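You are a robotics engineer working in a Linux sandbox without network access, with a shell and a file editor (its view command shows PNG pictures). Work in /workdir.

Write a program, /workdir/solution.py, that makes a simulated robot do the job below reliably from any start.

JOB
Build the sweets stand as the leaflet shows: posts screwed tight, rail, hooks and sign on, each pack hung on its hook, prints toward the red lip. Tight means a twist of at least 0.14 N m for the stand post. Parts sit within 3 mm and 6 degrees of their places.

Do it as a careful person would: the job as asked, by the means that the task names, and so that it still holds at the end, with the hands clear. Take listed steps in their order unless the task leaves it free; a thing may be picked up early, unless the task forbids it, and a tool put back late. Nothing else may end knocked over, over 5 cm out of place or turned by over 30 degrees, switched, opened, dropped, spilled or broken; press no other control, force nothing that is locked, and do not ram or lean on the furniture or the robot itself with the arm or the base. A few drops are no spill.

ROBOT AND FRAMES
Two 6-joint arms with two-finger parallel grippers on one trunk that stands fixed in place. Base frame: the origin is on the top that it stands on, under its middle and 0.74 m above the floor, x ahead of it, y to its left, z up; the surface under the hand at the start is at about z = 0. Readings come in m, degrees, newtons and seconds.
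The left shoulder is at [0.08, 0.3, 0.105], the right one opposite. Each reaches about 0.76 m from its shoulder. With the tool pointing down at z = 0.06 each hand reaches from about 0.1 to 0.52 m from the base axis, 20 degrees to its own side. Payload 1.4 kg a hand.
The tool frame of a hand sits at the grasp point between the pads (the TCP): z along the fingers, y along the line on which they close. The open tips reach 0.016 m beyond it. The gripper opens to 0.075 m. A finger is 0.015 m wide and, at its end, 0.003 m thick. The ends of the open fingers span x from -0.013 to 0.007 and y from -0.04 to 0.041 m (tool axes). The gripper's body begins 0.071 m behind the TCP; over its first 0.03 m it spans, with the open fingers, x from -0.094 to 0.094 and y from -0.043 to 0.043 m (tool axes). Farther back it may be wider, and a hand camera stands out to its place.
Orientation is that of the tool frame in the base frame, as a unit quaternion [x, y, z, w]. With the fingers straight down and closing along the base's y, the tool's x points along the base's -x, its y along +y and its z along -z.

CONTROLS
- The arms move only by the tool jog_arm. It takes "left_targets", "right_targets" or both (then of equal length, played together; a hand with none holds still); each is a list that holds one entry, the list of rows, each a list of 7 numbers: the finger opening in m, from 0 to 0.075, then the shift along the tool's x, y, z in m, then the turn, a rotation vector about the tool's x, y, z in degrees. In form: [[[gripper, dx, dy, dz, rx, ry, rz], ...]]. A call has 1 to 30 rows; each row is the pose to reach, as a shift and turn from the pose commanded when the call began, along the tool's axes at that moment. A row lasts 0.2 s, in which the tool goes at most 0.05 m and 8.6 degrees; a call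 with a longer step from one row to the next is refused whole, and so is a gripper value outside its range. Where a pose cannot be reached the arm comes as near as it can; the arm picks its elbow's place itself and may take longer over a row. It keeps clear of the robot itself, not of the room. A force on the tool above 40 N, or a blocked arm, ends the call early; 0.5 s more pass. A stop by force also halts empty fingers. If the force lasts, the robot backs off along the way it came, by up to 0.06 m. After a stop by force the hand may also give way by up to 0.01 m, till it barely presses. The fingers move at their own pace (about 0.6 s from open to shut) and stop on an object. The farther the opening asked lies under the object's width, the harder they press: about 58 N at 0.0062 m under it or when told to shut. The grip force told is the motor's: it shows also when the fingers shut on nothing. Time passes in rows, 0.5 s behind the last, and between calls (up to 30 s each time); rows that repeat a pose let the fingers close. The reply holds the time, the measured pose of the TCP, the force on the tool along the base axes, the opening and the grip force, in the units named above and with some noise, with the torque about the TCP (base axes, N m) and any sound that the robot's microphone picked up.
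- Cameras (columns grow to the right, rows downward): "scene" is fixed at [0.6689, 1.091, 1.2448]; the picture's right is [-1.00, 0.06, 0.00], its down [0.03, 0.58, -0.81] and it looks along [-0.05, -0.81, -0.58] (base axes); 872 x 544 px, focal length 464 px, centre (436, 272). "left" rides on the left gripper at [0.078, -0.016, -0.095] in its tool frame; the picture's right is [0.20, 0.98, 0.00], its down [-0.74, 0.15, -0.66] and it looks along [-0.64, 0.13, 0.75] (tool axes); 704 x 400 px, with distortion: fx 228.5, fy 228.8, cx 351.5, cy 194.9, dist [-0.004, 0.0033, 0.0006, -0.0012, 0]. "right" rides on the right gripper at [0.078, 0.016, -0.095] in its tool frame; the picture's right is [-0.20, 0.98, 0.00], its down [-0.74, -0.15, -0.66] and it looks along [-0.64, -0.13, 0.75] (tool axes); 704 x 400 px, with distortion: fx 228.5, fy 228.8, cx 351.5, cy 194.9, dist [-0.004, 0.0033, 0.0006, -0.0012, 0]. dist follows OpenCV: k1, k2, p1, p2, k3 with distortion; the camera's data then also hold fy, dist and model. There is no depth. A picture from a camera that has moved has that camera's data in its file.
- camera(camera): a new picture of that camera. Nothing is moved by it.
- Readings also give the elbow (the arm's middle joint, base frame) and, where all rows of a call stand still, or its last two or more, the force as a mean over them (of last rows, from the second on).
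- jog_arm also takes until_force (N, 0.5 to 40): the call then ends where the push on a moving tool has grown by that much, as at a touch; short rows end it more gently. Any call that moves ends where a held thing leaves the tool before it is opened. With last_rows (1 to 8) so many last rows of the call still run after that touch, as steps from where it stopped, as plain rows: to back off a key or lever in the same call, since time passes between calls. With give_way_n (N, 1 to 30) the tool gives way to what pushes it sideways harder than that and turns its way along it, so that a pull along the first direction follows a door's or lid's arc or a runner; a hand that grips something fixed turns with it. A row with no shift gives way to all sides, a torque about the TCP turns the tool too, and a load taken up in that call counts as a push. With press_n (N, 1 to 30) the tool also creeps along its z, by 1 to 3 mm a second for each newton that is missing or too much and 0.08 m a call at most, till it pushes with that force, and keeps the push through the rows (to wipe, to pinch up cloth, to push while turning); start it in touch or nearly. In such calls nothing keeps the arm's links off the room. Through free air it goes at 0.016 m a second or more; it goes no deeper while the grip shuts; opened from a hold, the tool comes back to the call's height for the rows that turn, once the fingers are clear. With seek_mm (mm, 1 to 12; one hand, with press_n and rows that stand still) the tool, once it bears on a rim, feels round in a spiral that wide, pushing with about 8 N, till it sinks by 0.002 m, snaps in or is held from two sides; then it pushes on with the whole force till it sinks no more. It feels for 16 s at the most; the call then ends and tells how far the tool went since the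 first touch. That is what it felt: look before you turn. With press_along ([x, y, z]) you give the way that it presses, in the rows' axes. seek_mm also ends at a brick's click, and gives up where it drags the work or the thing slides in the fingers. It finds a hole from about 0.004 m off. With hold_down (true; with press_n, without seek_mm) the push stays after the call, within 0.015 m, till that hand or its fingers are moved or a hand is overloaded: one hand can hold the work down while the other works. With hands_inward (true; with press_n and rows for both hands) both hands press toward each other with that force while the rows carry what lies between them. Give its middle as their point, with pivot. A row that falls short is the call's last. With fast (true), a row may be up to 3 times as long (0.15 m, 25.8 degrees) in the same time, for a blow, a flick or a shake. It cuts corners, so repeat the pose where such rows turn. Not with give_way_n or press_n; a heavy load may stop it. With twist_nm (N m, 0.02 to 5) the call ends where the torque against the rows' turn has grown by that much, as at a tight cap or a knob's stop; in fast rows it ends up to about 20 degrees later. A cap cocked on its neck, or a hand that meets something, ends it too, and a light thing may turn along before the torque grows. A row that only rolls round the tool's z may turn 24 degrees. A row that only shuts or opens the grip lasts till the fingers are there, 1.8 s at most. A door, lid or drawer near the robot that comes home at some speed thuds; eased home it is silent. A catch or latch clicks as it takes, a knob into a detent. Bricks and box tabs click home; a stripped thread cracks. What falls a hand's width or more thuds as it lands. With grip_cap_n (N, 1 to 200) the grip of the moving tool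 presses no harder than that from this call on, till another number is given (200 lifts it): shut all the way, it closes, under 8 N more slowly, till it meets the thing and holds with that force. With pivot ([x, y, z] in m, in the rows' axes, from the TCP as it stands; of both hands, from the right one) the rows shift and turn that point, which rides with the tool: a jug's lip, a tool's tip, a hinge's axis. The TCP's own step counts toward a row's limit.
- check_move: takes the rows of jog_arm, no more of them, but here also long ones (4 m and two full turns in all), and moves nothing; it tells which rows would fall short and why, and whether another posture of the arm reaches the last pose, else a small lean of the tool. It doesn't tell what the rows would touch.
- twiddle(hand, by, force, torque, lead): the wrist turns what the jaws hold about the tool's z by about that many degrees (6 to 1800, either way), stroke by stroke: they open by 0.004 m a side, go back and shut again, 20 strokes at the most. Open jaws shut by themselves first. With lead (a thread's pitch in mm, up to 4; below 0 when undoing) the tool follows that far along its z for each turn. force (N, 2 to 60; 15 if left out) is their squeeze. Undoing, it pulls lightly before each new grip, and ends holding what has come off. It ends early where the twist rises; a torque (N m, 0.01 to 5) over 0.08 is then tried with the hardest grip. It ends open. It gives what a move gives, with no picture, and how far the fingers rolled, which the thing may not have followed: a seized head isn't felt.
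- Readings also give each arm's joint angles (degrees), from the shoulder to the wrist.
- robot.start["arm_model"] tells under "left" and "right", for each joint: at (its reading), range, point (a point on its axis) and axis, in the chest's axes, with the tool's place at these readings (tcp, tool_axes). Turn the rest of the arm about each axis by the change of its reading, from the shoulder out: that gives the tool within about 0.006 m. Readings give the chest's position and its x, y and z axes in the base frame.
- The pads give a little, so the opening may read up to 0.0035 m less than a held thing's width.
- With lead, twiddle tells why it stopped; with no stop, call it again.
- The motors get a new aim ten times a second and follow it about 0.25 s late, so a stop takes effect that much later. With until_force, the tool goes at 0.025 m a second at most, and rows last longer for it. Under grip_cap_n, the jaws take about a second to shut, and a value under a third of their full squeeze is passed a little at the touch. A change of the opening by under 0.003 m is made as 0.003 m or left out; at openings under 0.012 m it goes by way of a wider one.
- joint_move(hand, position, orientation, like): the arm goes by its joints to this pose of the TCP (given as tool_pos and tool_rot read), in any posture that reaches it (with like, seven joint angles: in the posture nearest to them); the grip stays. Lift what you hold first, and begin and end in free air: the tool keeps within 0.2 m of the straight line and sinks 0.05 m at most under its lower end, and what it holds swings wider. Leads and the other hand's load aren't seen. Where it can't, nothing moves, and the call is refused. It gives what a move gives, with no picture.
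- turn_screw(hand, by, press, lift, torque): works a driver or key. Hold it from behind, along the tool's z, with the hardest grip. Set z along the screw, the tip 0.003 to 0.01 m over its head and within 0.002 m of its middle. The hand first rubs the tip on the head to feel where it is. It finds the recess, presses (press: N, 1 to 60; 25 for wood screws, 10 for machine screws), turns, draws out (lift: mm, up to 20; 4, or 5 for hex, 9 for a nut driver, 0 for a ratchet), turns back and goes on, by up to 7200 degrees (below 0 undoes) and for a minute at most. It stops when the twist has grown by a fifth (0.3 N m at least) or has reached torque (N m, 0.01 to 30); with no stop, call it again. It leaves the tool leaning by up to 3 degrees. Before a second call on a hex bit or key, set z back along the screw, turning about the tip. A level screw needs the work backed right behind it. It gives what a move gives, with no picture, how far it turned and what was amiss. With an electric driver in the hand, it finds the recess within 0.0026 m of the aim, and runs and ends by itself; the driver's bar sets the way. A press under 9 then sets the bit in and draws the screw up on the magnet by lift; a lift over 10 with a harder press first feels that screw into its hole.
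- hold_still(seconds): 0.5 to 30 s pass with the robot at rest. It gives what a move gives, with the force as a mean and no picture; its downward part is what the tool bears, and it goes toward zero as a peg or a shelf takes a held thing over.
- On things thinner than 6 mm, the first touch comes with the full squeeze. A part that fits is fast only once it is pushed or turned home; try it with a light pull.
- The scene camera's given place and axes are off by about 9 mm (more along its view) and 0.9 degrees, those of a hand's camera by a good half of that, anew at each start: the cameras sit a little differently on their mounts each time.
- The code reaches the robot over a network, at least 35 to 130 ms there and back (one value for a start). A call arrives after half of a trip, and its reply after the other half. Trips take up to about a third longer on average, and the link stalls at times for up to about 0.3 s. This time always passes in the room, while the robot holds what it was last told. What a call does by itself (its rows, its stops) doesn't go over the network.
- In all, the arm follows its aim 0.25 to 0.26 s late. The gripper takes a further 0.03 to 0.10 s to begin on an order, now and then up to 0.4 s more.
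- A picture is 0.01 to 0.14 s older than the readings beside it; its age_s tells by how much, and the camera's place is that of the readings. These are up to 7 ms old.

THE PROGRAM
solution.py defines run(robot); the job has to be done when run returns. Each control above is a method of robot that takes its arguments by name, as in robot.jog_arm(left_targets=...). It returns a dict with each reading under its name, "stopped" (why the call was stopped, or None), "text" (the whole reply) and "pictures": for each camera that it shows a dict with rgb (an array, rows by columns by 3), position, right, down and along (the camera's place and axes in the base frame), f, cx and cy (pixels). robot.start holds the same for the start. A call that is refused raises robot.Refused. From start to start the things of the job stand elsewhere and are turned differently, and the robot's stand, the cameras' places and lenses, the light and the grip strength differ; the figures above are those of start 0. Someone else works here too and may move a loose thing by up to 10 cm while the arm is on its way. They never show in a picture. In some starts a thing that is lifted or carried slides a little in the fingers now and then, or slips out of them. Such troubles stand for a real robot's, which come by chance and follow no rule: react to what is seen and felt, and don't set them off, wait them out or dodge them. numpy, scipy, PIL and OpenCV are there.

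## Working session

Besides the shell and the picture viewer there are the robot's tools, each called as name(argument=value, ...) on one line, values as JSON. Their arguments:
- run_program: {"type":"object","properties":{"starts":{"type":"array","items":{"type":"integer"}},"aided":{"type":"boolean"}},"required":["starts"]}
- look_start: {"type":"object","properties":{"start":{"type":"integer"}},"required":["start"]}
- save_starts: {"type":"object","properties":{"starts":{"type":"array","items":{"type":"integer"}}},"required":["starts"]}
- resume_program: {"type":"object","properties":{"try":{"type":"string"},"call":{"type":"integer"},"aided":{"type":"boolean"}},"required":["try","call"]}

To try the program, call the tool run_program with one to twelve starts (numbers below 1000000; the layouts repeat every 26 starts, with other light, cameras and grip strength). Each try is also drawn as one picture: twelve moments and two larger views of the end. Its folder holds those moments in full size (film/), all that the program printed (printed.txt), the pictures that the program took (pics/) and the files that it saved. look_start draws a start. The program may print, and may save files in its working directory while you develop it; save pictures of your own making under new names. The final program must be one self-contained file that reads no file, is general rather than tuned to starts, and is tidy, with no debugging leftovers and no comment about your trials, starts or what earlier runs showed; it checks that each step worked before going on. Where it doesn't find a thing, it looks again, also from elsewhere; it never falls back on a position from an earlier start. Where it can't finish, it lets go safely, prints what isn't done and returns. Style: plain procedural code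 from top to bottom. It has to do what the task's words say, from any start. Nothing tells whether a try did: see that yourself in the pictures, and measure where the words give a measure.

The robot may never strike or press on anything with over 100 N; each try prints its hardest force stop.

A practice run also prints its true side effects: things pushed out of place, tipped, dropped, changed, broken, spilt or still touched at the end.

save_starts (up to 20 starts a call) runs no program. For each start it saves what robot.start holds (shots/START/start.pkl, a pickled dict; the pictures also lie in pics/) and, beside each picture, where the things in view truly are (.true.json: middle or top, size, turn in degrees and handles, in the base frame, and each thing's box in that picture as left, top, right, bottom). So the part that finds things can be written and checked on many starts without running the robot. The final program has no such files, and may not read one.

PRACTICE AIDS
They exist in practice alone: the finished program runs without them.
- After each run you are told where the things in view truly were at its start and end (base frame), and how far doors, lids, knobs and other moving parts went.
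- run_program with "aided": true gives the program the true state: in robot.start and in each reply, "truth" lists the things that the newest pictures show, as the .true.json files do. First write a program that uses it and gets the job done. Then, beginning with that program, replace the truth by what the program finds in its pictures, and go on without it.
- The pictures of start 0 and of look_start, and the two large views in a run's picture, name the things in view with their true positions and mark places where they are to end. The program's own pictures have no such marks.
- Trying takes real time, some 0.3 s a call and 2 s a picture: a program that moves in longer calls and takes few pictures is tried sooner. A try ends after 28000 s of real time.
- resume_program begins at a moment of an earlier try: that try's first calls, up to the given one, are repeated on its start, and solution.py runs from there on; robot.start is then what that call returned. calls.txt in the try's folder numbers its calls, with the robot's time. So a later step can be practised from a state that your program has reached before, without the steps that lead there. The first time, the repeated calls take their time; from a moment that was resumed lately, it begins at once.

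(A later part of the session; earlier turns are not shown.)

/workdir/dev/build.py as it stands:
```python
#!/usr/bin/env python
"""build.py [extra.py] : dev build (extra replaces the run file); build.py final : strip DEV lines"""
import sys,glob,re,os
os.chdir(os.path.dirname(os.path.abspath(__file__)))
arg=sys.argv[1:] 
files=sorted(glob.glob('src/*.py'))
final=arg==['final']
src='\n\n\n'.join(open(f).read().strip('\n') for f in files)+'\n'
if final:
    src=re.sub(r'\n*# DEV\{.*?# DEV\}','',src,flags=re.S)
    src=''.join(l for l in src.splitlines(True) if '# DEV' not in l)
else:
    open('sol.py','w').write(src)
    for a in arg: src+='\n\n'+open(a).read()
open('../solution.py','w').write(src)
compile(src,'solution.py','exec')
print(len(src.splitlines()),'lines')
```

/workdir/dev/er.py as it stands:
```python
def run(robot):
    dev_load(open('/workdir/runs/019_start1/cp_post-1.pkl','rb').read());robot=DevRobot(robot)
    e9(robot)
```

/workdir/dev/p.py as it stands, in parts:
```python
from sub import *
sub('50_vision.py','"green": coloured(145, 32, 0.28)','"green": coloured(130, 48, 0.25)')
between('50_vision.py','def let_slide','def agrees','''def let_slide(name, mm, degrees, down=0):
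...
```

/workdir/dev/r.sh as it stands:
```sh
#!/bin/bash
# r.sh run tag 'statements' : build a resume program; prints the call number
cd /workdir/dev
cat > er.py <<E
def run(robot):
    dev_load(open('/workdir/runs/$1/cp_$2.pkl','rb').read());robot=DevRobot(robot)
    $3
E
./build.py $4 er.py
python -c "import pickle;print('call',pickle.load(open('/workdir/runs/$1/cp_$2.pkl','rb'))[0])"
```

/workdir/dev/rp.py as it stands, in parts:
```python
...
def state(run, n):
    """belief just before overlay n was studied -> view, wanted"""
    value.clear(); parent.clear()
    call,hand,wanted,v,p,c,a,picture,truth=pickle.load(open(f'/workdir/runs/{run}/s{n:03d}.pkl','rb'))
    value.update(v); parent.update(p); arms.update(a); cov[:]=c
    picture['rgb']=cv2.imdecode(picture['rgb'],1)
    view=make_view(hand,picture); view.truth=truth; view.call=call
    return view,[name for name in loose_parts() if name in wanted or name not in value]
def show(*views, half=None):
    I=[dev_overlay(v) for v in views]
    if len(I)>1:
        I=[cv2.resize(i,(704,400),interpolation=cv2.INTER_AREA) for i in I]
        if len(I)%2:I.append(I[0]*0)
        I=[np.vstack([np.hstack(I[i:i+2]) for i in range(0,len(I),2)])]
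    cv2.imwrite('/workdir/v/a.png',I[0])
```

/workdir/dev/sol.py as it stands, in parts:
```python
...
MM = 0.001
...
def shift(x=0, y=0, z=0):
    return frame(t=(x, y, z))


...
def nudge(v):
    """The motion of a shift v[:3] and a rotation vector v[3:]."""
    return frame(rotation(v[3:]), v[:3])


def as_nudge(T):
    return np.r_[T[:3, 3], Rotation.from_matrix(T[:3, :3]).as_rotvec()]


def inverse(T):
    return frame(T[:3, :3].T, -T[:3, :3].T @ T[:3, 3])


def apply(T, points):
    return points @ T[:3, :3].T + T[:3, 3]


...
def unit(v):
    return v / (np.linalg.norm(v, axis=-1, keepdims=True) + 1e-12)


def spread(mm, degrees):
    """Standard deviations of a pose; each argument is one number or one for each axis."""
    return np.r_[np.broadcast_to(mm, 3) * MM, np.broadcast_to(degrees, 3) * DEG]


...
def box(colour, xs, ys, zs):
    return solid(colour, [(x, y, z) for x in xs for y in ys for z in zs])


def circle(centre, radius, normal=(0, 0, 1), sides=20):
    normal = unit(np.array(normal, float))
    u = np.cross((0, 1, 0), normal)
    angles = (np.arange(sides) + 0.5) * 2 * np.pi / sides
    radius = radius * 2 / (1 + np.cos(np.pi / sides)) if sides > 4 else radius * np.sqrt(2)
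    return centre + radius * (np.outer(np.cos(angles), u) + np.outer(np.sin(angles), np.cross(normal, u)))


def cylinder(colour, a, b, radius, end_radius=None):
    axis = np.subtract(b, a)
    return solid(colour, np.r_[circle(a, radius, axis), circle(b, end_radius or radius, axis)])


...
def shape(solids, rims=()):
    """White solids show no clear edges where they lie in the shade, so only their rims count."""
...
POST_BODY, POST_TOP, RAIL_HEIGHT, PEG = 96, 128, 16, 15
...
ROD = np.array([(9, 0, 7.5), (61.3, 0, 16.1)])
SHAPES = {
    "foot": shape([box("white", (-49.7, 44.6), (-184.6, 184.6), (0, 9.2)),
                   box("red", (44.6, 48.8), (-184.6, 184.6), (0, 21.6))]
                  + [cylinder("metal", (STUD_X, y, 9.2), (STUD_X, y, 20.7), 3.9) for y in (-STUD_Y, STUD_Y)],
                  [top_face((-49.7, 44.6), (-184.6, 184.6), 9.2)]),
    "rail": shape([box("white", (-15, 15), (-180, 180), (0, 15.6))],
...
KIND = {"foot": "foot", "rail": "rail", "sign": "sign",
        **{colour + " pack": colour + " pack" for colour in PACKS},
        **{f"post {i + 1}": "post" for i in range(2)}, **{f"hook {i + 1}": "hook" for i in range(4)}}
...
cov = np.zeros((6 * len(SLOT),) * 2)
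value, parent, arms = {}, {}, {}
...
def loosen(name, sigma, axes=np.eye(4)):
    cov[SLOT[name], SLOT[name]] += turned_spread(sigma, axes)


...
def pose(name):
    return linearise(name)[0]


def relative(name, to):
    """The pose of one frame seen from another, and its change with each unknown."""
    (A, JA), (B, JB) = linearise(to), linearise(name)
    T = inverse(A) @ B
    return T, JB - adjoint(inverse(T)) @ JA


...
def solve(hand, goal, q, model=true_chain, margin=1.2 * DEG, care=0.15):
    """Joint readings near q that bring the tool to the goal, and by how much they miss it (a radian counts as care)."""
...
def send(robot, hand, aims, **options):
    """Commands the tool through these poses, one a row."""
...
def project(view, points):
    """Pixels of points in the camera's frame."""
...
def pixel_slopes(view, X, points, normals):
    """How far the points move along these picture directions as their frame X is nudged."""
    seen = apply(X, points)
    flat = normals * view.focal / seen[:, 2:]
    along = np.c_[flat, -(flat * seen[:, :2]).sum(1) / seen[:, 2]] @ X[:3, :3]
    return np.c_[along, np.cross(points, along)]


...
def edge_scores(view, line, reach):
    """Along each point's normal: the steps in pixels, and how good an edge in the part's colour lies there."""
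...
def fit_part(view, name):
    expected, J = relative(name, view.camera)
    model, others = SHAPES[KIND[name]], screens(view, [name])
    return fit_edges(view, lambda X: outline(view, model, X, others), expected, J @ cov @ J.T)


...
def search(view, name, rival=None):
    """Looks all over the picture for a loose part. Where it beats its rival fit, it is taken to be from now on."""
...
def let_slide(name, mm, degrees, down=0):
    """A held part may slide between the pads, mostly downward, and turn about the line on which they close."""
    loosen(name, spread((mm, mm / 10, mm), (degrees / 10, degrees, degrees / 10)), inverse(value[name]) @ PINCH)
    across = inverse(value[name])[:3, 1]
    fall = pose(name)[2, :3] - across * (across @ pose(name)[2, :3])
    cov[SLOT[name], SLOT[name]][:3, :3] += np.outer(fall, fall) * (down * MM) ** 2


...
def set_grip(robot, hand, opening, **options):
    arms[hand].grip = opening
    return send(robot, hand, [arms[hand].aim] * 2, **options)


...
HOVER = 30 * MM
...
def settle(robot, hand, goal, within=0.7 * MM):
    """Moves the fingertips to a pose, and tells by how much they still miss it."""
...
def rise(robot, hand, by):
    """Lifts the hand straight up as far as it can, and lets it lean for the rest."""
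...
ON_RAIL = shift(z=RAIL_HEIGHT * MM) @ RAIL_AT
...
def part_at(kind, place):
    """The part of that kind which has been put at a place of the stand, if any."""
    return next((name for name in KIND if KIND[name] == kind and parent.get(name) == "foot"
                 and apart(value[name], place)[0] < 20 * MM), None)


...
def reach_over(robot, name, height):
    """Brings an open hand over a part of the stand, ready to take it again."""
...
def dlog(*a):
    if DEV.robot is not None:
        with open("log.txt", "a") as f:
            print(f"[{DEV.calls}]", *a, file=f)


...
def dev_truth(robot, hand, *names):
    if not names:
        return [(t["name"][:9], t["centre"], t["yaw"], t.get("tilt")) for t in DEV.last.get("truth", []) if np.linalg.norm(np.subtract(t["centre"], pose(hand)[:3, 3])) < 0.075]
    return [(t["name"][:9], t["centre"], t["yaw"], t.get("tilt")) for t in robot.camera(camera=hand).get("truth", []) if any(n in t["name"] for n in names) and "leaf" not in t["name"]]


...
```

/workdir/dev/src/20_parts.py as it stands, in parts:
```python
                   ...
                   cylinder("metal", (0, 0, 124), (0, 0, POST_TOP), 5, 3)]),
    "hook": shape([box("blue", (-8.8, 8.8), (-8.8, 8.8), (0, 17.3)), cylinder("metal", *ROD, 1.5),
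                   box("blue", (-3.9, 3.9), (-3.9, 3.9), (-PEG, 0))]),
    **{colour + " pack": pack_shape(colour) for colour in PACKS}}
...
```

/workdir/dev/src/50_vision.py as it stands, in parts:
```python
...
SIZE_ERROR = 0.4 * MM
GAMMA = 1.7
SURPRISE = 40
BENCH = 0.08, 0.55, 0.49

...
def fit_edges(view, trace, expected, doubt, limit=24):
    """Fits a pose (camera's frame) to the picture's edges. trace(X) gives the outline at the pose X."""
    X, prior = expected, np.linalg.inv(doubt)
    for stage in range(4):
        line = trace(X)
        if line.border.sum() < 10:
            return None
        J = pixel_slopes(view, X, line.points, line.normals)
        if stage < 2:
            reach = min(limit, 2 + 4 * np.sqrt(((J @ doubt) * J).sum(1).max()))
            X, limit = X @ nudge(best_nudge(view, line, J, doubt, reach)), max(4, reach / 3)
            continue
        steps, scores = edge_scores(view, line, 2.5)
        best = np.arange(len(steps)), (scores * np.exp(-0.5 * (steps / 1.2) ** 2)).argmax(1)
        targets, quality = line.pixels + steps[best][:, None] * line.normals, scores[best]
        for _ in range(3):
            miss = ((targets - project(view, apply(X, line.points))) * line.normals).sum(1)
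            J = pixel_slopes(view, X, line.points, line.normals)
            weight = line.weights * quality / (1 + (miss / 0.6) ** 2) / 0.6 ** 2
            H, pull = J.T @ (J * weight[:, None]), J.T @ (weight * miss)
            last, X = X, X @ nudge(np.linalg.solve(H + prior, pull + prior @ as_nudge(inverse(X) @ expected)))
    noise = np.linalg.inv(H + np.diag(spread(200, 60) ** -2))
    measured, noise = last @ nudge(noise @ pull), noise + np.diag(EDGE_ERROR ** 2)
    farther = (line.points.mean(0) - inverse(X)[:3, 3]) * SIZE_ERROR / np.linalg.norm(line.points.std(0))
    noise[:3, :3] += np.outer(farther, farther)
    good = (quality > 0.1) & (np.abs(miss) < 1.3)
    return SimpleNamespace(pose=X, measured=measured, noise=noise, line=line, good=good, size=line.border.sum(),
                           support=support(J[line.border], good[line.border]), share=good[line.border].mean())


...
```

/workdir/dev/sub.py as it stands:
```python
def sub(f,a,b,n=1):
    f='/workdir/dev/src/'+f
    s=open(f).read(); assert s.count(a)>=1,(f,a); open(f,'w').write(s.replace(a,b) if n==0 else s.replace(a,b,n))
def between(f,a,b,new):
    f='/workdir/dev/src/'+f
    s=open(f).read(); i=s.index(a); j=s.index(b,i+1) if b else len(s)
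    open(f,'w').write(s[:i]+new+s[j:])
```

```bash
cd /workdir/runs; for r in 035_start7 036_start9 036_start13; do echo == $r; grep -n -B6 -A3 "TROUBLE" $r/log.txt | cut -c1-260 | head -40; done
```

```text
== 035_start7
271-[376] grasp off (-0.4 -0.4 -0.4 0.1 -0.0 0.0)
272-[377] jog_arm {'grip_cap_n': 200} None {'time': 622.4}
273-[377] width 0.0024
274-[379] o86 r fot:0.72/4 sin:0.97/3 po1:0.69/1 ho3:1.00/2 ho4:0.85/1 |
275-[379] inhand sign (11.0 -11.9 48.5 118.8 -118.5 -16.5) [('header si', [0.4, -0.035, 0.063], 91.0, 0)]
276-[380] jog_arm {} stopped in row 5 (right hand): the held thing left the tool; the commanded pose is now the measured one {'time': 627.5, 'stopped in row 5 (right hand)': 'the held thing left the tool; the commanded pose is now the measured one'}
277:[382] TROUBLE the right hand was held up on its way [('hook rail', [0.198, -0.035, 0.122], 90.0, 0), ('header si', [0.428, -0.015, 0.037], 90.0, 0), ('display h', [0.225, 0.082, 0.132], 90.0, 0), ('haw flake', [0.27, -0.28, 0.056], 94.0, 0), ('display h', 
278-[382] CHECKPOINT trouble382
279-[387] o87 r fot:0.99/2 ral:0.99/0 po1:0.91/0 ho1:0.91/6 ho2:0.96/4 ho3:1.00/3 ho4:0.93/2 *sin:1.00/4 |
280-[387] FETCH sign right (-11.7 -3.2 49.7 -118.7 118.7 16.7) pitch 16
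--
393-[504] off [[-0.1, -0.4, 0.3]] (-0.5 -0.6 0.3 -0.1 0.3 0.1)
394-[505] o116 r fot:0.97/3 sin:0.95/2 po1:0.78/1 ho3:0.82/0 ho4:0.95/1 | ral:0.48/1 yel:0.55/0
395-[505] inhand yellow pack (27.1 0.3 94.6 125.8 -124.7 -3.9) [('display h', [0.226, 0.082, 0.13], 90.0, 5), ('display h', [0.225, 0.004, 0.132], 90.0, 0), ('ginger ca', [0.237, 0.004, 0.106], 90.0, 0), ('plum cand', [0.239, 0.082, 0.102], 90.0, 1)]
396-[506] o117 r fot:0.97/3 sin:0.90/1 po1:0.62/1 ho3:0.82/0 ho4:0.91/1 | ral:0.47/1 yel:0.54/0
397-[506] inhand yellow pack (27.1 0.3 94.6 125.8 -124.7 -3.9) [('display h', [0.226, 0.082, 0.13], 90.0, 5), ('display h', [0.225, 0.004, 0.132], 90.0, 0), ('ginger ca', [0.237, 0.004, 0.106], 90.0, 0), ('plum cand', [0.239, 0.082, 0.102], 90.0, 1)]
398-[507] ease 43.586046553180935 [[42.3, -1.1, 4.0]] [-2.2 -3.  -2.5]
399:[509] TROUBLE the yellow pack is not in the hand as it should be [('hook rail', [0.198, -0.035, 0.122], 90.0, 0), ('header si', [0.197, -0.035, 0.159], 90.0, 0), ('display h', [0.226, 0.082, 0.13], 90.0, 5), ('haw flake', [0.27, -0.28, 0.056], 94.0, 0), ('
400-[509] CHECKPOINT trouble509
401-[511] o118 r fot:1.00/2 ral:1.00/0 sin:1.00/1 pur:0.83/2 yel:1.00/0 po1:0.88/1 ho3:1.00/0 ho4:0.96/0 |
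402-[511] inhand yellow pack (27.2 0.3 94.1 125.8 -124.8 -3.8) [('ginger ca', [0.282, 0.008, 0.14], 90.0, 7)]
== 036_start9
247-[352] off [[0.7, 0.1, 0.5]] (0.7 0.0 0.5 0.1 0.0 0.3)
248-[353] ease 13 [[0.1, 0.7, 14.3]] [ 0.5 -1.2  2.4]
249-[354] ease 10 [[-0.0, 0.7, 14.0]] [ 1.1 -1.1  6.9]
250-[355] ease 6 [[-0.2, 0.4, 13.8]] [ 0.6 -0.2  8.6]
251-[356] jog_arm {'press_n': 8, 'seek_mm': 5, 'press_along': [0.18270564783095067, -0.020111982726425715, 0.9829619292737064]} None {'time': 613.9, 'the left tool went since the first touch': [0.0013, -0.0011, -0.0001]}
252-[356] seek [[0.0013, -0.0011, -0.0001]]
253:[359] TROUBLE the hook 4 did not go into its hole [('hook rail', [0.198, -0.036, 0.122], 90.0, 0), ('header si', [0.399, -0.035, 0.037], 91.0, 0), ('display h', [0.226, 0.083, 0.147], 90.0, 1), ('haw flake', [0.27, -0.28, 0.056], 94.0, 0), ('display h', [0
254-[359] CHECKPOINT trouble359
255-[361] o81 l fot:0.98/4 ral:0.56/0 sin:0.95/0 po2:0.95/1 ho1:1.00/0 ho2:1.00/0 ho3:1.00/1 ho4:0.95/0 | yel:0.19/1
256-[361] inhand hook 4 (3.1 -0.1 28.7 -122.9 -121.2 9.7) [('display h', [0.226, 0.082, 0.175], 90.0, 0)]
--
303-[425] o93 r fot:0.87/1 sin:0.87/3 pur:0.87/1 red:0.90/4 po1:0.94/1 po2:0.97/1 ho1:0.85/1 ho2:0.68/1 ho3:0.71/0 ho4:0.71/0 |
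304-[427] o94 r fot:0.88/0 sin:0.73/3 pur:0.91/1 gre:1.00/8 red:0.73/0 po1:0.95/0 po2:0.97/2 ho1:0.59/0 ho2:0.69/2 | ho3:0.45/1 ho4:0.37/0
305-[429] grasp off (0.6 0.2 -0.5 -0.0 0.1 -0.1)
306-[430] jog_arm {'grip_cap_n': 20} None {'time': 706.5}
307-[430] width 0.0025
308-[431] jog_arm {} stopped in row 5 (right hand): the held thing left the tool; the commanded pose is now the measured one {'time': 708.4, 'stopped in row 5 (right hand)': 'the held thing left the tool; the commanded pose is now the measured one'}
309:[434] TROUBLE the purple pack has slipped out of the fingers [('hook rail', [0.197, -0.036, 0.122], 90.0, 0), ('header si', [0.197, -0.035, 0.159], 90.0, 0), ('display h', [0.224, 0.082, 0.132], 90.0, 0), ('haw flake', [0.27, -0.28, 0.056], 94.0, 0), ('dis
310-[434] CHECKPOINT trouble434
311-[437] o95 r fot:0.93/3 ral:0.90/0 sin:1.00/3 po2:0.85/1 ho1:0.75/2 ho2:0.95/2 ho3:0.89/0 ho4:0.96/0 |
312-[439] o96 r fot:1.00/1 ral:1.00/0 sin:0.70/1 red:1.00/1 po1:1.00/1 ho1:0.81/1 |
== 036_start13
135-[207] grasp off (-0.5 0.0 0.4 -0.0 0.0 -0.2)
136-[208] jog_arm {'grip_cap_n': 200} None {'time': 399.3}
137-[208] width 0.0297
138-[211] o49 r ral:0.91/1 sin:1.00/3 po2:1.00/4 ho3:1.00/2 ho4:1.00/2 fot:0.81/5 |
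139-[211] inhand rail (2.1 0.1 20.8 118.7 -118.8 -16.7) [('hook rail', [0.322, -0.038, 0.042], 89.0, 1), ('sweets st', [0.285, -0.035, 0.004], 90.0, 0)]
140-[212] jog_arm {} stopped in row 4 (right hand): the held thing left the tool; the commanded pose is now the measured one {'time': 405.6, 'stopped in row 4 (right hand)': 'the held thing left the tool; the commanded pose is now the measured one'}
141:[214] TROUBLE the right hand was held up on its way [('hook rail', [0.338, -0.024, 0.016], 88.0, 0), ('header si', [0.399, -0.035, 0.037], 91.0, 0), ('display h', [0.362, 0.21, 0.028], 90.0, 0), ('haw flake', [0.27, -0.28, 0.056], 94.0, 0), ('display h', [
142-[214] CHECKPOINT trouble214
143-[218] o50 r fot:1.00/2 sin:1.00/3 po2:0.93/1 ho1:1.00/1 ho2:1.00/0 |
144-[220] o51 r fot:0.76/2 sin:1.00/6 po1:0.72/3 ho1:0.84/0 ho2:0.92/0 ho3:1.00/0 ho4:1.00/1 *ral:1.00/0 |
--
281-[391] SEEN hook 4 (0.4 0.2 -0.0 0.0 0.1 0.6) +- (0.2 0.4 0.6 0.3 0.4 0.4)
282-[391] CHECKPOINT step7
283-[391] FETCH sign right (-11.7 -4.3 49.5 -116.4 116.4 20.5) pitch 20
284-[398] o89 r fot:0.64/5 po2:0.92/2 ho1:0.65/4 ho4:0.87/5 sin:0.82/0 |
285-[400] o90 r sin:0.90/0 po2:0.93/2 ho1:0.85/3 ho4:0.89/4 | fot:0.54/4
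286-[402] o91 r fot:0.60/2 sin:0.91/1 po2:0.89/1 ho4:0.86/3 |
287:[410] TROUBLE the right hand did not get down to the sign [('hook rail', [0.198, -0.035, 0.122], 90.0, 0), ('header si', [0.399, -0.035, 0.037], 91.0, 0), ('display h', [0.225, 0.082, 0.132], 90.0, 0), ('haw flake', [0.27, -0.28, 0.056], 94.0, 0), ('mint d
288-[410] CHECKPOINT trouble410
289-[411] FETCH sign right (-11.7 -5.1 49.2 -114.6 114.6 23.3) pitch 23
290-[414] o92 r fot:0.73/4 sin:0.85/0 po2:0.87/0 ho4:0.79/1 | ho1:0.48/1
```

```bash
cd /workdir/dev; cat > t_press.py <<'E'
def press_hook(robot, y, force):
    name = part_at("hook", shift(y=y * MM) @ ON_RAIL)
    hand, grasp = reach_over(robot, name, 25 * MM)
    set_grip(robot, hand, 0, grip_cap_n=200)
    top = pose(name) @ shift(z=5.5 * MM) @ grasp
    settle(robot, hand, shift(z=3 * MM) @ top)
    r = send(robot, hand, [arms[hand].aim] * 12, press_n=force, press_along=(-pose(hand)[2, :3]).tolist())
    dlog("PRESS", r["text"][:1500])
    dlog(dev_truth(robot, hand, "display h", "rail"))
    rise(robot, hand, HOVER)
    dlog(dev_truth(robot, hand, "display h", "rail"))
E
./r.sh 036_start10 step7 'press_hook(robot, 117, 28); press_hook(robot, 39, 28); build(robot, STEPS[7:11])' t_press.py; grep -c . ../runs/036_start10/calls.txt; cat ../runs/036_start10/printed.txt
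```

```text
1684 lines
call 353
528
```

resume_program(try="036_start10", call=353, aided=true)

```text
start 10: the program ran to its end; ended at 795 s after 185 calls; force stops 0; side effects: none; picture: runs/039_start10/film.png
truly, at the start (base frame, m): hook rail middle [0.325, -0.034, 0.016], turned 89.0 degrees; header sign middle [0.4, -0.034, 0.037], turned 91.0 degrees; display hook middle [0.362, 0.211, 0.028], turned 90.0 degrees; haw flakes pack middle [0.27, -0.279, 0.056], turned 94.0 degrees; display hook middle [0.362, 0.266, 0.028], turned 90.0 degrees; mint drops pack middle [0.355, -0.369, 0.056], turned 87.0 degrees; ginger candy pack middle [0.27, -0.369, 0.056], turned 92.0 degrees; display hook middle [0.277, 0.266, 0.028], turned 90.0 degrees; plum candy pack middle [0.355, -0.279, 0.056], turned 85.0 degrees; stand post middle [0.17, -0.279, 0.072], turned 90.0 degrees; stand post middle [0.17, 0.211, 0.072], turned 90.0 degrees; hook block middle [0.293, 0.238, 0.017], turned 90.0 degrees; spice box middle [0.355, 0.517, 0.035], turned 87.0 degrees; sesame paste jar middle [0.235, 0.52, 0.033], turned 94.0 degrees; sweets stand board middle [0.285, -0.034, 0.004], turned 90.0 degrees; stand foot middle [0.225, -0.034, 0.019], turned 90.0 degrees
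truly, at the end (base frame, m): hook rail middle [0.199, -0.034, 0.122], turned 90.0 degrees; header sign middle [0.197, -0.035, 0.159], turned 90.0 degrees; display hook middle [0.226, 0.083, 0.13], turned 90.0 degrees; haw flakes pack middle [0.27, -0.28, 0.056], turned 94.0 degrees; display hook middle [0.227, -0.074, 0.13], turned 90.0 degrees; mint drops pack middle [0.239, -0.074, 0.101], turned 90.0 degrees; display hook middle [0.226, 0.004, 0.13], turned 90.0 degrees; ginger candy pack middle [0.239, 0.004, 0.102], turned 90.0 degrees; display hook middle [0.226, -0.151, 0.132], turned 89.0 degrees; plum candy pack middle [0.24, 0.082, 0.102], turned 90.0 degrees; stand post middle [0.198, -0.2, 0.082], turned 115.0 degrees; hook block middle [0.292, 0.238, 0.017], turned 90.0 degrees; spice box middle [0.355, 0.517, 0.035], turned 87.0 degrees; sesame paste jar middle [0.235, 0.52, 0.033], turned 94.0 degrees; sweets stand board middle [0.285, -0.035, 0.004], turned 90.0 degrees; stand foot middle [0.224, -0.035, 0.019], turned 90.0 degrees
```

```bash
cd /workdir/runs/039_start10; grep -n -A4 "PRESS" log.txt | cut -c1-1300 | head -30; grep "inhand.*pack" log.txt | tail -3 | cut -c1-400
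```

```text
3:[359] PRESS time: 582.0
4-left_tool_pos: [0.1936, 0.0771, 0.1623]
5-left_tool_rot: [0.699, 0.701, -0.083, 0.112]
6-left_force: [-1.8, 2.9, 27.7]
7-left_mean force: [-1.16, 1.19, 20.11]
--
29:[373] PRESS time: 599.4
30-left_tool_pos: [0.1939, -0.0051, 0.1645]
31-left_tool_rot: [0.694, 0.703, -0.096, 0.123]
32-left_force: [-1.6, 2.9, 25.4]
33-left_mean force: [-0.38, 0.85, 17.04]
[526] inhand green pack (32.8 0.4 86.1 122.8 -121.2 -10.5) [('hook rail', [0.199, -0.034, 0.122], 90.0, 0), ('header si', [0.197, -0.035, 0.159], 90.0, 0), ('display h', [0.226, -0.074, 0.132], 90.0, 0), ('mint drop', [0.264, -0.074, 0.111], 90.0, 0), ('display h', [0.226, 0.004, 0.13], 90.0, 5)]
[528] inhand green pack (32.8 0.4 86.2 122.8 -121.2 -10.6) [('hook rail', [0.199, -0.034, 0.122], 90.0, 0), ('header si', [0.197, -0.035, 0.159], 90.0, 0), ('display h', [0.226, -0.074, 0.132], 90.0, 0), ('mint drop', [0.254, -0.073, 0.111], 90.0, 0), ('display h', [0.226, 0.004, 0.13], 90.0, 5)]
[532] inhand green pack (32.8 0.4 86.2 122.8 -121.2 -10.6) [('hook rail', [0.199, -0.034, 0.122], 90.0, 0), ('header si', [0.197, -0.035, 0.159], 90.0, 0), ('display h', [0.226, -0.074, 0.132], 90.0, 0), ('mint drop', [0.238, -0.074, 0.106], 90.0, 0), ('display h', [0.226, 0.004, 0.13], 90.0, 5), ('ginger ca', [0.239, 0.004, 0.102], 90.0, 0)]
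```

```bash
cd /workdir/runs; python - <<'E'
import re,glob,collections,numpy as np
C=collections.Counter()
for f in sorted(glob.glob('03[5689]*/log.txt')):
    t=open(f).read()
    last={}
    for m in re.finditer(r"\('display h', \[([-\d.]+), ([-\d.]+), ([-\d.]+)\], ([-\d.]+), (\d+)\)",t):
        x,y,z,yaw,tilt=map(float,m.groups())
        if 0.128<z<0.1315 and tilt>2: last[round(y*25)]=(yaw,tilt)
    print(f,last)
print()
# in-hole offsets
for f in sorted(glob.glob('03[568]*/log.txt')):
    L=open(f).read().splitlines()
    out=[];cur=None
    for l in L:
        if 'FETCH' in l: cur=l.split()[2]+l.split()[-1]+l.split()[4 if l.split()[2] in('hook','post') else 3][0]; head=l
        m=re.match(r"\[\d+\] ease (\S+) (\[\[.*\]\])",l)
        if m and cur and cur[:4] in('hook',) and m.group(1)=='1.5': out.append((cur,eval(m.group(2))[0]))
        if 'seek [' in l: out.append((cur,'SEEK',l.split('seek')[1]))
    print(f,out)
E
```

```text
035_start4/log.txt {2: (90.0, 5.0), 0: (90.0, 6.0), -2: (90.0, 5.0)}
035_start5/log.txt {2: (90.0, 5.0), 0: (90.0, 5.0)}
035_start6/log.txt {2: (90.0, 5.0), 0: (90.0, 6.0), -2: (90.0, 5.0)}
035_start7/log.txt {2: (90.0, 5.0), 0: (90.0, 6.0), -2: (90.0, 5.0)}
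036_start10/log.txt {2: (90.0, 5.0), 0: (90.0, 6.0), -2: (90.0, 5.0)}
036_start11/log.txt {2: (90.0, 6.0), 0: (90.0, 6.0), -2: (90.0, 5.0)}
036_start12/log.txt {2: (90.0, 5.0), 0: (90.0, 5.0), -2: (90.0, 6.0)}
036_start13/log.txt {2: (90.0, 5.0), 0: (90.0, 5.0), -2: (90.0, 5.0)}
036_start14/log.txt {2: (90.0, 5.0), 0: (90.0, 5.0), -2: (90.0, 6.0)}
036_start15/log.txt {2: (90.0, 5.0), 0: (90.0, 5.0), -2: (90.0, 6.0)}
036_start8/log.txt {2: (90.0, 6.0), 0: (90.0, 6.0), -2: (90.0, 5.0)}
036_start9/log.txt {2: (90.0, 6.0), 0: (90.0, 6.0), -2: (90.0, 6.0)}
038_start16/log.txt {2: (90.0, 5.0), 0: (90.0, 5.0), -2: (90.0, 6.0)}
039_start10/log.txt {2: (90.0, 5.0), 0: (90.0, 5.0)}

035_start4/log.txt [('hook26l', [1.2, -0.8, 1.2]), ('hook20l', [0.9, -1.1, 2.4]), ('hook26l', [0.7, -1.3, 1.8]), ('hook10l', [0.5, -0.1, 1.6])]
035_start5/log.txt [('hook26l', [-0.4, -1.5, 0.8]), ('hook16l', 'SEEK', ' [[0.0021, -0.0028, -0.0154]]'), ('hook26l', [0.6, -1.6, 3.0]), ('hook10l', [0.3, 0.3, 3.3])]
035_start6/log.txt [('hook26l', [-0.2, -0.3, 1.5]), ('hook20l', [1.3, 0.3, 4.2]), ('hook26l', 'SEEK', ' [[0.0007, 0.0011, -0.0001]]'), ('hook16l', [0.5, -0.8, 2.1])]
035_start7/log.txt [('hook23l', [0.8, -1.6, 2.8]), ('hook16l', 'SEEK', ' [[0.0016, -0.0027, -0.0149]]'), ('hook26l', 'SEEK', ' [[-0.0003, -0.0019, -0.0145]]'), ('hook10l', [0.3, -0.3, 1.9])]
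036_start10/log.txt [('hook23l', [0.1, -1.4, 0.6]), ('hook20l', [-0.4, -1.0, 2.0]), ('hook26l', [0.2, -0.7, 3.0]), ('hook10l', [1.0, 0.2, 1.0])]
036_start11/log.txt [('hook23l', 'SEEK', ' [[0.0027, -0.003, -0.0161]]'), ('hook16l', [-0.1, -1.2, 1.2]), ('hook26l', 'SEEK', ' [[0.0003, -0.0033, -0.0153]]'), ('hook10l', [0.3, -1.0, 3.9])]
036_start12/log.txt [('hook23l', [0.2, -1.2, 0.5]), ('hook16l', [0.9, -0.5, 2.8]), ('hook26l', [0.5, -1.1, 2.8]), ('hook10l', [0.5, 0.1, 1.6])]
036_start13/log.txt [('hook26l', [0.2, -0.9, 3.0]), ('hook16l', [-0.2, -0.6, 0.9]), ('hook26l', [0.2, -0.2, 3.5]), ('hook10l', [0.0, 0.1, 0.9])]
036_start14/log.txt [('hook23l', [0.1, -1.3, 0.9]), ('hook16l', [0.3, -1.1, 2.1]), ('hook26l', [0.7, -1.3, 2.1]), ('hook10l', [0.4, -0.0, 2.6])]
036_start15/log.txt [('hook26l', 'SEEK', ' [[0.0012, 0.0, -0.0003]]'), ('hook20l', [0.2, -1.3, 3.0]), ('hook26l', [1.2, -0.7, -0.1]), ('hook16l', [0.1, -1.3, 2.2])]
036_start8/log.txt [('hook23l', [0.3, -1.1, 1.7]), ('hook16l', [0.5, -0.4, 2.6]), ('hook26l', [0.5, -1.2, 0.1]), ('hook10l', [0.4, -0.5, 0.7])]
036_start9/log.txt [('hook26l', [0.4, -0.7, 2.1]), ('hook16l', 'SEEK', ' [[0.0003, -0.002, -0.015]]'), ('hook26l', [0.1, -1.2, 2.8]), ('hook10l', 'SEEK', ' [[0.0013, -0.0011, -0.0001]]'), ('hook10l', 'SEEK', ' [[-0.0002, -0.0014, -0.0149]]')]
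038_start16/log.txt [('hook26l', [-0.8, -1.2, 1.5]), ('hook20l', [0.2, -1.6, 2.6]), ('hook26l', 'SEEK', ' [[0.001, -0.0014, -0.015]]'), ('hook10l', 'SEEK', ' [[0.0021, -0.0005, -0.0146]]')]
```

```bash
cd /workdir/dev; ls -t *.py | head -12; cat $(ls -t *.py | grep -v -e sol.py -e er.py -e t_press | head -1)
```

```text
sol.py
er.py
t_press.py
t1.py
rp.py
p.py
e1.py
hw.py
e9.py
zoom.py
e8.py
sub.py
from rp import *
import re,collections
res=collections.defaultdict(list)
for s in range(8,16):
    run=f'036_start{s}'
    L=open(f'/workdir/runs/{run}/log.txt').read().split('\n')
    for i,l in enumerate(L):
        if '] width' in l:
            n=next((int(m.group(1)) for x in L[i+1:i+4] if (m:=re.search(r'\] o(\d+) ',x))),None)
            if n is None: continue
            v,_=state(run,n); name=arms[v.hand].holds
            if not name: continue
            X0=relative(name,v.camera)[0]; H0=value[name].copy()
            let_slide(name,3,3); loosen(name,spread(1,1)); f=fit_part(v,name)
            if f is None or f.support<0.8: continue
            c=f.line.points.mean(0)
            a,b=apply(X0,c),apply(f.measured,c); d=(b-a)@unit(a)
            Hm=value[v.camera]@f.measured
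            res[KIND[name].split()[-1]].append(np.r_[d/MM,np.linalg.norm(a)/MM,(apply(Hm,c)-apply(H0,c))/MM, as_nudge(Hm@inverse(H0))[3:]/DEG])
for k,r in res.items():
    r=np.array(r); print(k,len(r),'median',np.median(r,0),'mad',1.48*np.median(abs(r-np.median(r,0)),0))
```

```bash
cd /workdir/dev; cat > t2.py <<'E'
from rp import *
import re,collections,sys
import sol
items=[]
for s in range(8,16):
    run=f'036_start{s}'
    L=open(f'/workdir/runs/{run}/log.txt').read().split('\n')
    for i,l in enumerate(L):
        if '] width' in l:
            n=next((int(m.group(1)) for x in L[i+1:i+4] if (m:=re.search(r'\] o(\d+) ',x))),None)
            if n is None: continue
            v,_=state(run,n); name=arms[v.hand].holds
            if not name or KIND[name]!='hook': continue
            X0=relative(name,v.camera)[0]; H0=value[name].copy(); _,J=relative(name,v.camera); P=J@cov@J.T
            let_slide(name,3,3); loosen(name,spread(1,1)); f=fit_part(v,name)
            if f is None or f.support<0.8: continue
            line=f.line
            steps, scores = edge_scores(v, line, 2.5)
            best = np.arange(len(steps)), (scores * np.exp(-0.5 * (steps / 1.2) ** 2)).argmax(1)
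            targets, quality = line.pixels + steps[best][:, None] * line.normals, scores[best]
            items.append((v,X0,P,f.pose,line,targets,quality))
print(len(items))
# params: x back, x front, y half, top, bottom, rod z0, rod z1, rod x1, rod radius, peg half
def D(line):
    p=line.points/MM; d=np.zeros((len(p),3,8)); rod=line.colours=='metal'; cube=(~rod)&(p[:,2]>-0.01)&(np.abs(p[:,:2]).max(1)>8)
    d[cube,0,0]=p[cube,0]/8.8; d[cube,1,1]=p[cube,1]/8.8; d[cube,2,2]=p[cube,2]/17.3; d[cube,2,3]=1-p[cube,2]/17.3
    t=(p[:,0]-9)/52.3
    d[rod,2,4]=1-t[rod]; d[rod,2,5]=t[rod]; d[rod,0,6]=t[rod]; d[rod,2,6]=t[rod]*0.164
    ax=ROD[0]+t[:,None]*(ROD[1]-ROD[0]); r=p-ax; r[:,0]=0
    d[rod,:,7]=unit(r[rod])
    return d*MM
th=np.zeros(8); Xs=[it[3] for it in items]
for it_ in range(8):
    A=np.eye(8)/1.0**2; b=-th/1.0**2; keep=[]
    for (v,X0,P,_,line,targets,q),X in zip(items,Xs):
        d=D(line); pts=line.points+d@th
        miss=((targets-project(v,apply(X,pts)))*line.normals).sum(1)
        J=pixel_slopes(v,X,pts,line.normals); K=np.einsum('ni,nij->nj',J[:,:3],d)
        w=line.weights*q/(1+(miss/0.6)**2)/0.6**2
        Pi=np.linalg.inv(P)
        H=J.T@(J*w[:,None])+Pi; g=J.T@(w*miss)+Pi@as_nudge(inverse(X)@X0); C=J.T@(K*w[:,None])
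        A+=K.T@(K*w[:,None])-C.T@np.linalg.solve(H,C); b+=K.T@(w*miss)-C.T@np.linalg.solve(H,g); keep.append((H,g,C))
    s=np.linalg.solve(A,b); th+=s
    Xs=[X@nudge(np.linalg.solve(H,g-C@s)) for X,(H,g,C) in zip(Xs,keep)]
print('xhalf yhalf top bottom rodz0 rodz1 rodx1 radius'); print(th); print(np.sqrt(np.diag(np.linalg.inv(A))))
r=np.array([as_nudge(inverse(it[1])@X)/spread(1,1) for it,X in zip(items,Xs)]); print(r.mean(0),r.std(0))
r=np.array([as_nudge(inverse(it[1])@it[3])/spread(1,1) for it,X in zip(items,Xs)]); print(r.mean(0),r.std(0))
show(*[items[i][0] for i in (0,)]) if 0 else None
v=items[3][0]; line=items[3][4]; c=line.pixels.mean(0).astype(int)
im=cv2.resize(v.rgb[max(c[1]-60,0):c[1]+60,max(c[0]-100,0):c[0]+100].clip(0,255).astype(np.uint8)[:,:,::-1],None,fx=6,fy=6,interpolation=cv2.INTER_CUBIC)
for p in line.pixels: cv2.circle(im,tuple(((p-(max(c[0]-100,0),max(c[1]-60,0))+.5)*6).astype(int)),2,(0,255,0),-1)
cv2.imwrite('/workdir/v/a.png',im[::-1,::-1])
E
python t2.py
```

```text
32
xhalf yhalf top bottom rodz0 rodz1 rodx1 radius
[-0.09 -0.28  0.03 -0.02 -1.   -1.45  0.17  0.1 ]
[0.03 0.08 0.09 0.11 0.1  0.21 0.2  0.03]
[-0.   -0.51  0.27 -0.23  0.16  0.4 ] [0.14 0.47 0.31 0.14 0.31 0.39]
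[ 0.27 -1.61 -0.72  0.05  0.77  1.63] [0.19 0.8  0.66 0.57 0.42 0.49]
```

View /workdir/v/a.png

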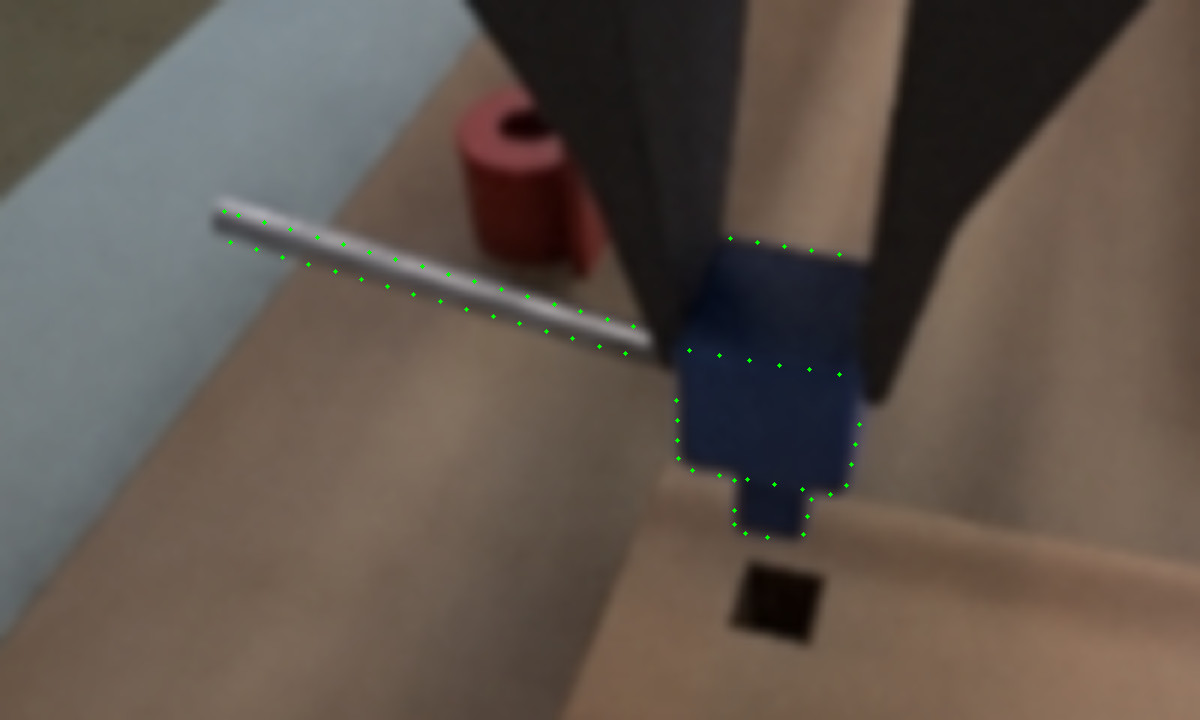

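```bash
cd /workdir/dev; cat > t3.py <<'E'
from rp import *
import re,sol
orig=sol.outline
runs=[f'036_start{s}' for s in range(8,16)]
todo=[]
for run in runs:
    L=open(f'/workdir/runs/{run}/log.txt').read().split('\n')
    for i,l in enumerate(L):
        if '] width' in l:
            n=next((int(m.group(1)) for x in L[i+1:i+4] if (m:=re.search(r'\] o(\d+) ',x))),None)
            if n and 'inhand hook' in ''.join(L[i+1:i+5]): todo.append((run,n))
for w,sc in ((1,1),(0.3,1),(0.1,1),(0.0,1),(0.1,0.99),(0.3,0.99)):
    sol.SHAPES['hook']=shape([box("blue", (-8.8*sc, 8.8*sc), (-8.8*sc, 8.8*sc), (0, 17.3)), cylinder("metal", *ROD, 1.5), box("blue", (-3.9*sc, 3.9*sc), (-3.9*sc, 3.9*sc), (-PEG, 0))])
    def ol(*a,**k):
        l=orig(*a,**k); l.weights=l.weights*np.where(l.colours=='metal',w,1); return l
    sol.outline=ol
    R=[];R2=[]
    for run,n in todo:
        v,_=state(run,n); name=arms[v.hand].holds
        X0=relative(name,v.camera)[0]
        f=fit_part(v,name)
        R2.append(as_nudge(inverse(X0@shift(z=-PEG*MM))@f.pose@shift(z=-PEG*MM))/spread(1,1))
        let_slide(name,3,3); loosen(name,spread(1,1)); f=fit_part(v,name)
        R.append(as_nudge(inverse(X0@shift(z=-PEG*MM))@f.pose@shift(z=-PEG*MM))/spread(1,1))
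    print(w,sc,'loose',np.mean(R,0),np.std(R,0),'tight',np.mean(R2,0))
E
python t3.py
```

```text
1 1 loose [ 0.06 -1.6  -0.71  0.05  0.77  1.63] [0.26 0.76 0.66 0.57 0.42 0.49] tight [-0.13 -0.66  0.11 -0.18  0.62  1.63]
0.3 1 loose [ 0.04 -1.46 -0.53  0.13  0.66  1.46] [0.27 0.69 0.58 0.5  0.4  0.46] tight [-0.08 -0.66  0.21 -0.15  0.34  1.07]
0.1 1 loose [ 0.05 -1.32 -0.39  0.15  0.34  0.9 ] [0.27 0.7  0.6  0.46 0.3  0.36] tight [-0.06 -0.67  0.25 -0.12  0.19  0.67]
0.0 1 loose [ 0.06 -1.33 -0.39  0.21  0.18  0.49] [0.28 0.7  0.58 0.41 0.29 0.33] tight [-0.05 -0.67  0.26 -0.11  0.08  0.38]
0.1 0.99 loose [-0.   -1.   -0.09 -0.02  0.42  0.81] [0.26 0.69 0.55 0.46 0.32 0.42] tight [-0.06 -0.58  0.28 -0.14  0.23  0.6 ]
0.3 0.99 loose [-0.01 -1.13 -0.24 -0.03  0.7   1.33] [0.26 0.66 0.55 0.5  0.4  0.47] tight [-0.08 -0.57  0.25 -0.16  0.37  0.97]
```

```bash
cd /workdir/dev; python - <<'E'
from sub import *
sub('50_vision.py','''        targets, quality = line.pixels + steps[best][:, None] * line.normals, scores[best]
''','''        targets, quality = line.pixels + steps[best][:, None] * line.normals, scores[best]
        trust = np.where(line.colours == "metal", GLINT_TRUST, 1)
''')
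sub('50_vision.py','weight = line.weights * quality / (1','weight = line.weights * trust * quality / (1')
sub('50_vision.py','GAMMA = 1.7\n','GAMMA = 1.7\nGLINT_TRUST = 0.2\n')
sub('20_parts.py','box("blue", (-8.8, 8.8), (-8.8, 8.8), (0, 17.3))','box("blue", (-8.65, 8.65), (-8.55, 8.55), (0, 17.3))')
sub('20_parts.py','box("blue", (-3.9, 3.9), (-3.9, 3.9), (-PEG, 0))','box("blue", (-3.8, 3.8), (-3.8, 3.8), (-PEG, 0))')
E
./build.py; sed -i 's/^for w,sc in .*/for w,sc in ((1,1),):/; /sol.SHAPES/d' t3.py; python t3.py; cd ../runs; grep -n -A22 "FETCH sign" 036_start13/log.txt | cut -c1-200 | head -60; cat 037_start16/printed.txt
```

```text
1668 lines
1 1 loose [-0.06 -0.7   0.14 -0.29  0.7   1.18] [0.24 0.69 0.57 0.47 0.39 0.42] tight [-0.07 -0.46  0.3  -0.17  0.4   0.93]
283:[391] FETCH sign right (-11.7 -4.3 49.5 -116.4 116.4 20.5) pitch 20
284-[398] o89 r fot:0.64/5 po2:0.92/2 ho1:0.65/4 ho4:0.87/5 sin:0.82/0 |
285-[400] o90 r sin:0.90/0 po2:0.93/2 ho1:0.85/3 ho4:0.89/4 | fot:0.54/4
286-[402] o91 r fot:0.60/2 sin:0.91/1 po2:0.89/1 ho4:0.86/3 |
287-[410] TROUBLE the right hand did not get down to the sign [('hook rail', [0.198, -0.035, 0.122], 90.0, 0), ('header si', [0.399, -0.035, 0.037], 91.0, 0), ('display h', [0.225, 0.082, 0.132], 90.0
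288-[410] CHECKPOINT trouble410
289:[411] FETCH sign right (-11.7 -5.1 49.2 -114.6 114.6 23.3) pitch 23
290-[414] o92 r fot:0.73/4 sin:0.85/0 po2:0.87/0 ho4:0.79/1 | ho1:0.48/1
291-[417] o93 r fot:0.60/3 sin:0.89/0 po2:0.97/1 ho1:0.91/0 ho4:0.95/1 |
292-[419] o94 r fot:0.67/2 sin:0.98/0 po2:0.90/2 ho1:1.00/1 ho4:0.74/0 |
293-[423] grasp off (-0.1 0.6 0.6 -0.1 -0.1 0.1)
294-[424] jog_arm {'grip_cap_n': 200} None {'time': 664.3}
295-[424] width 0.0025
296-[426] o95 r sin:0.98/1 po2:0.97/2 ho1:0.96/1 ho4:1.00/1 fot:0.59/2 |
297-[426] inhand sign (14.7 -11.8 46.3 114.9 -114.1 -23.3) [('header si', [0.399, -0.035, 0.063], 91.0, 1)]
298-[430] o96 r fot:0.88/1 ral:0.98/1 sin:0.98/0 ho3:0.83/1 ho4:1.00/2 | po2:0.29/0 ho1:0.46/1
299-[430] inhand sign (14.6 -11.8 46.3 114.9 -114.1 -23.3) [('header si', [0.197, -0.036, 0.196], 90.0, 0)]
300-[431] off [[-1.0, 0.2, 2.6], [0.1, 0.2, 1.1]] (-0.5 0.2 1.8 0.3 -0.1 0.2)
301-[432] off [[1.9, -1.3, -2.8], [0.2, -1.3, -0.6]] (1.1 -1.3 -1.7 -0.4 -0.0 -0.3)
302-[433] off [[-1.9, 0.1, -0.8], [-0.3, 0.1, -0.0]] (-1.1 0.1 -0.4 -0.1 -0.1 0.3)
303-[434] off [[0.7, -0.2, -0.9], [-0.8, -0.2, -0.6]] (-0.1 -0.2 -0.7 -0.0 0.1 -0.2)
304-[435] o97 r fot:0.89/2 ral:0.90/2 sin:1.00/0 ho1:0.84/0 ho3:0.82/1 ho4:1.00/2 | po2:0.55/1
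305-[435] inhand sign (14.6 -11.8 46.3 114.9 -114.1 -23.3) [('header si', [0.196, -0.035, 0.182], 90.0, 0)]
306-[435] off [[0.6, 0.1, -1.2], [-0.6, 0.1, -0.8]] (0.0 0.1 -1.0 -0.1 0.2 -0.2)
307-[435] CHECKPOINT oversign
308-[436] ease 16 [[-1.2, 0.0, 17.8], [0.2, 0.0, 16.3]] [1.3 2.1 1.4]
309-[437] ease 12 [[-0.2, 0.4, 10.7], [-0.2, 0.4, 11.5]] [-0.6 -0.6 -0.6]
310-[438] ease 7 [[1.2, -0.0, 9.2], [0.1, -0.0, 9.1]] [1.1 1.4 1.4]
311-[439] ease 2 [[-1.2, 0.5, 3.2], [0.9, 0.5, 3.0]] [1.6 2.4 0.6]
Trying again: the sign did not go onto the pins
Trying again: the sign did not go onto the pins
```

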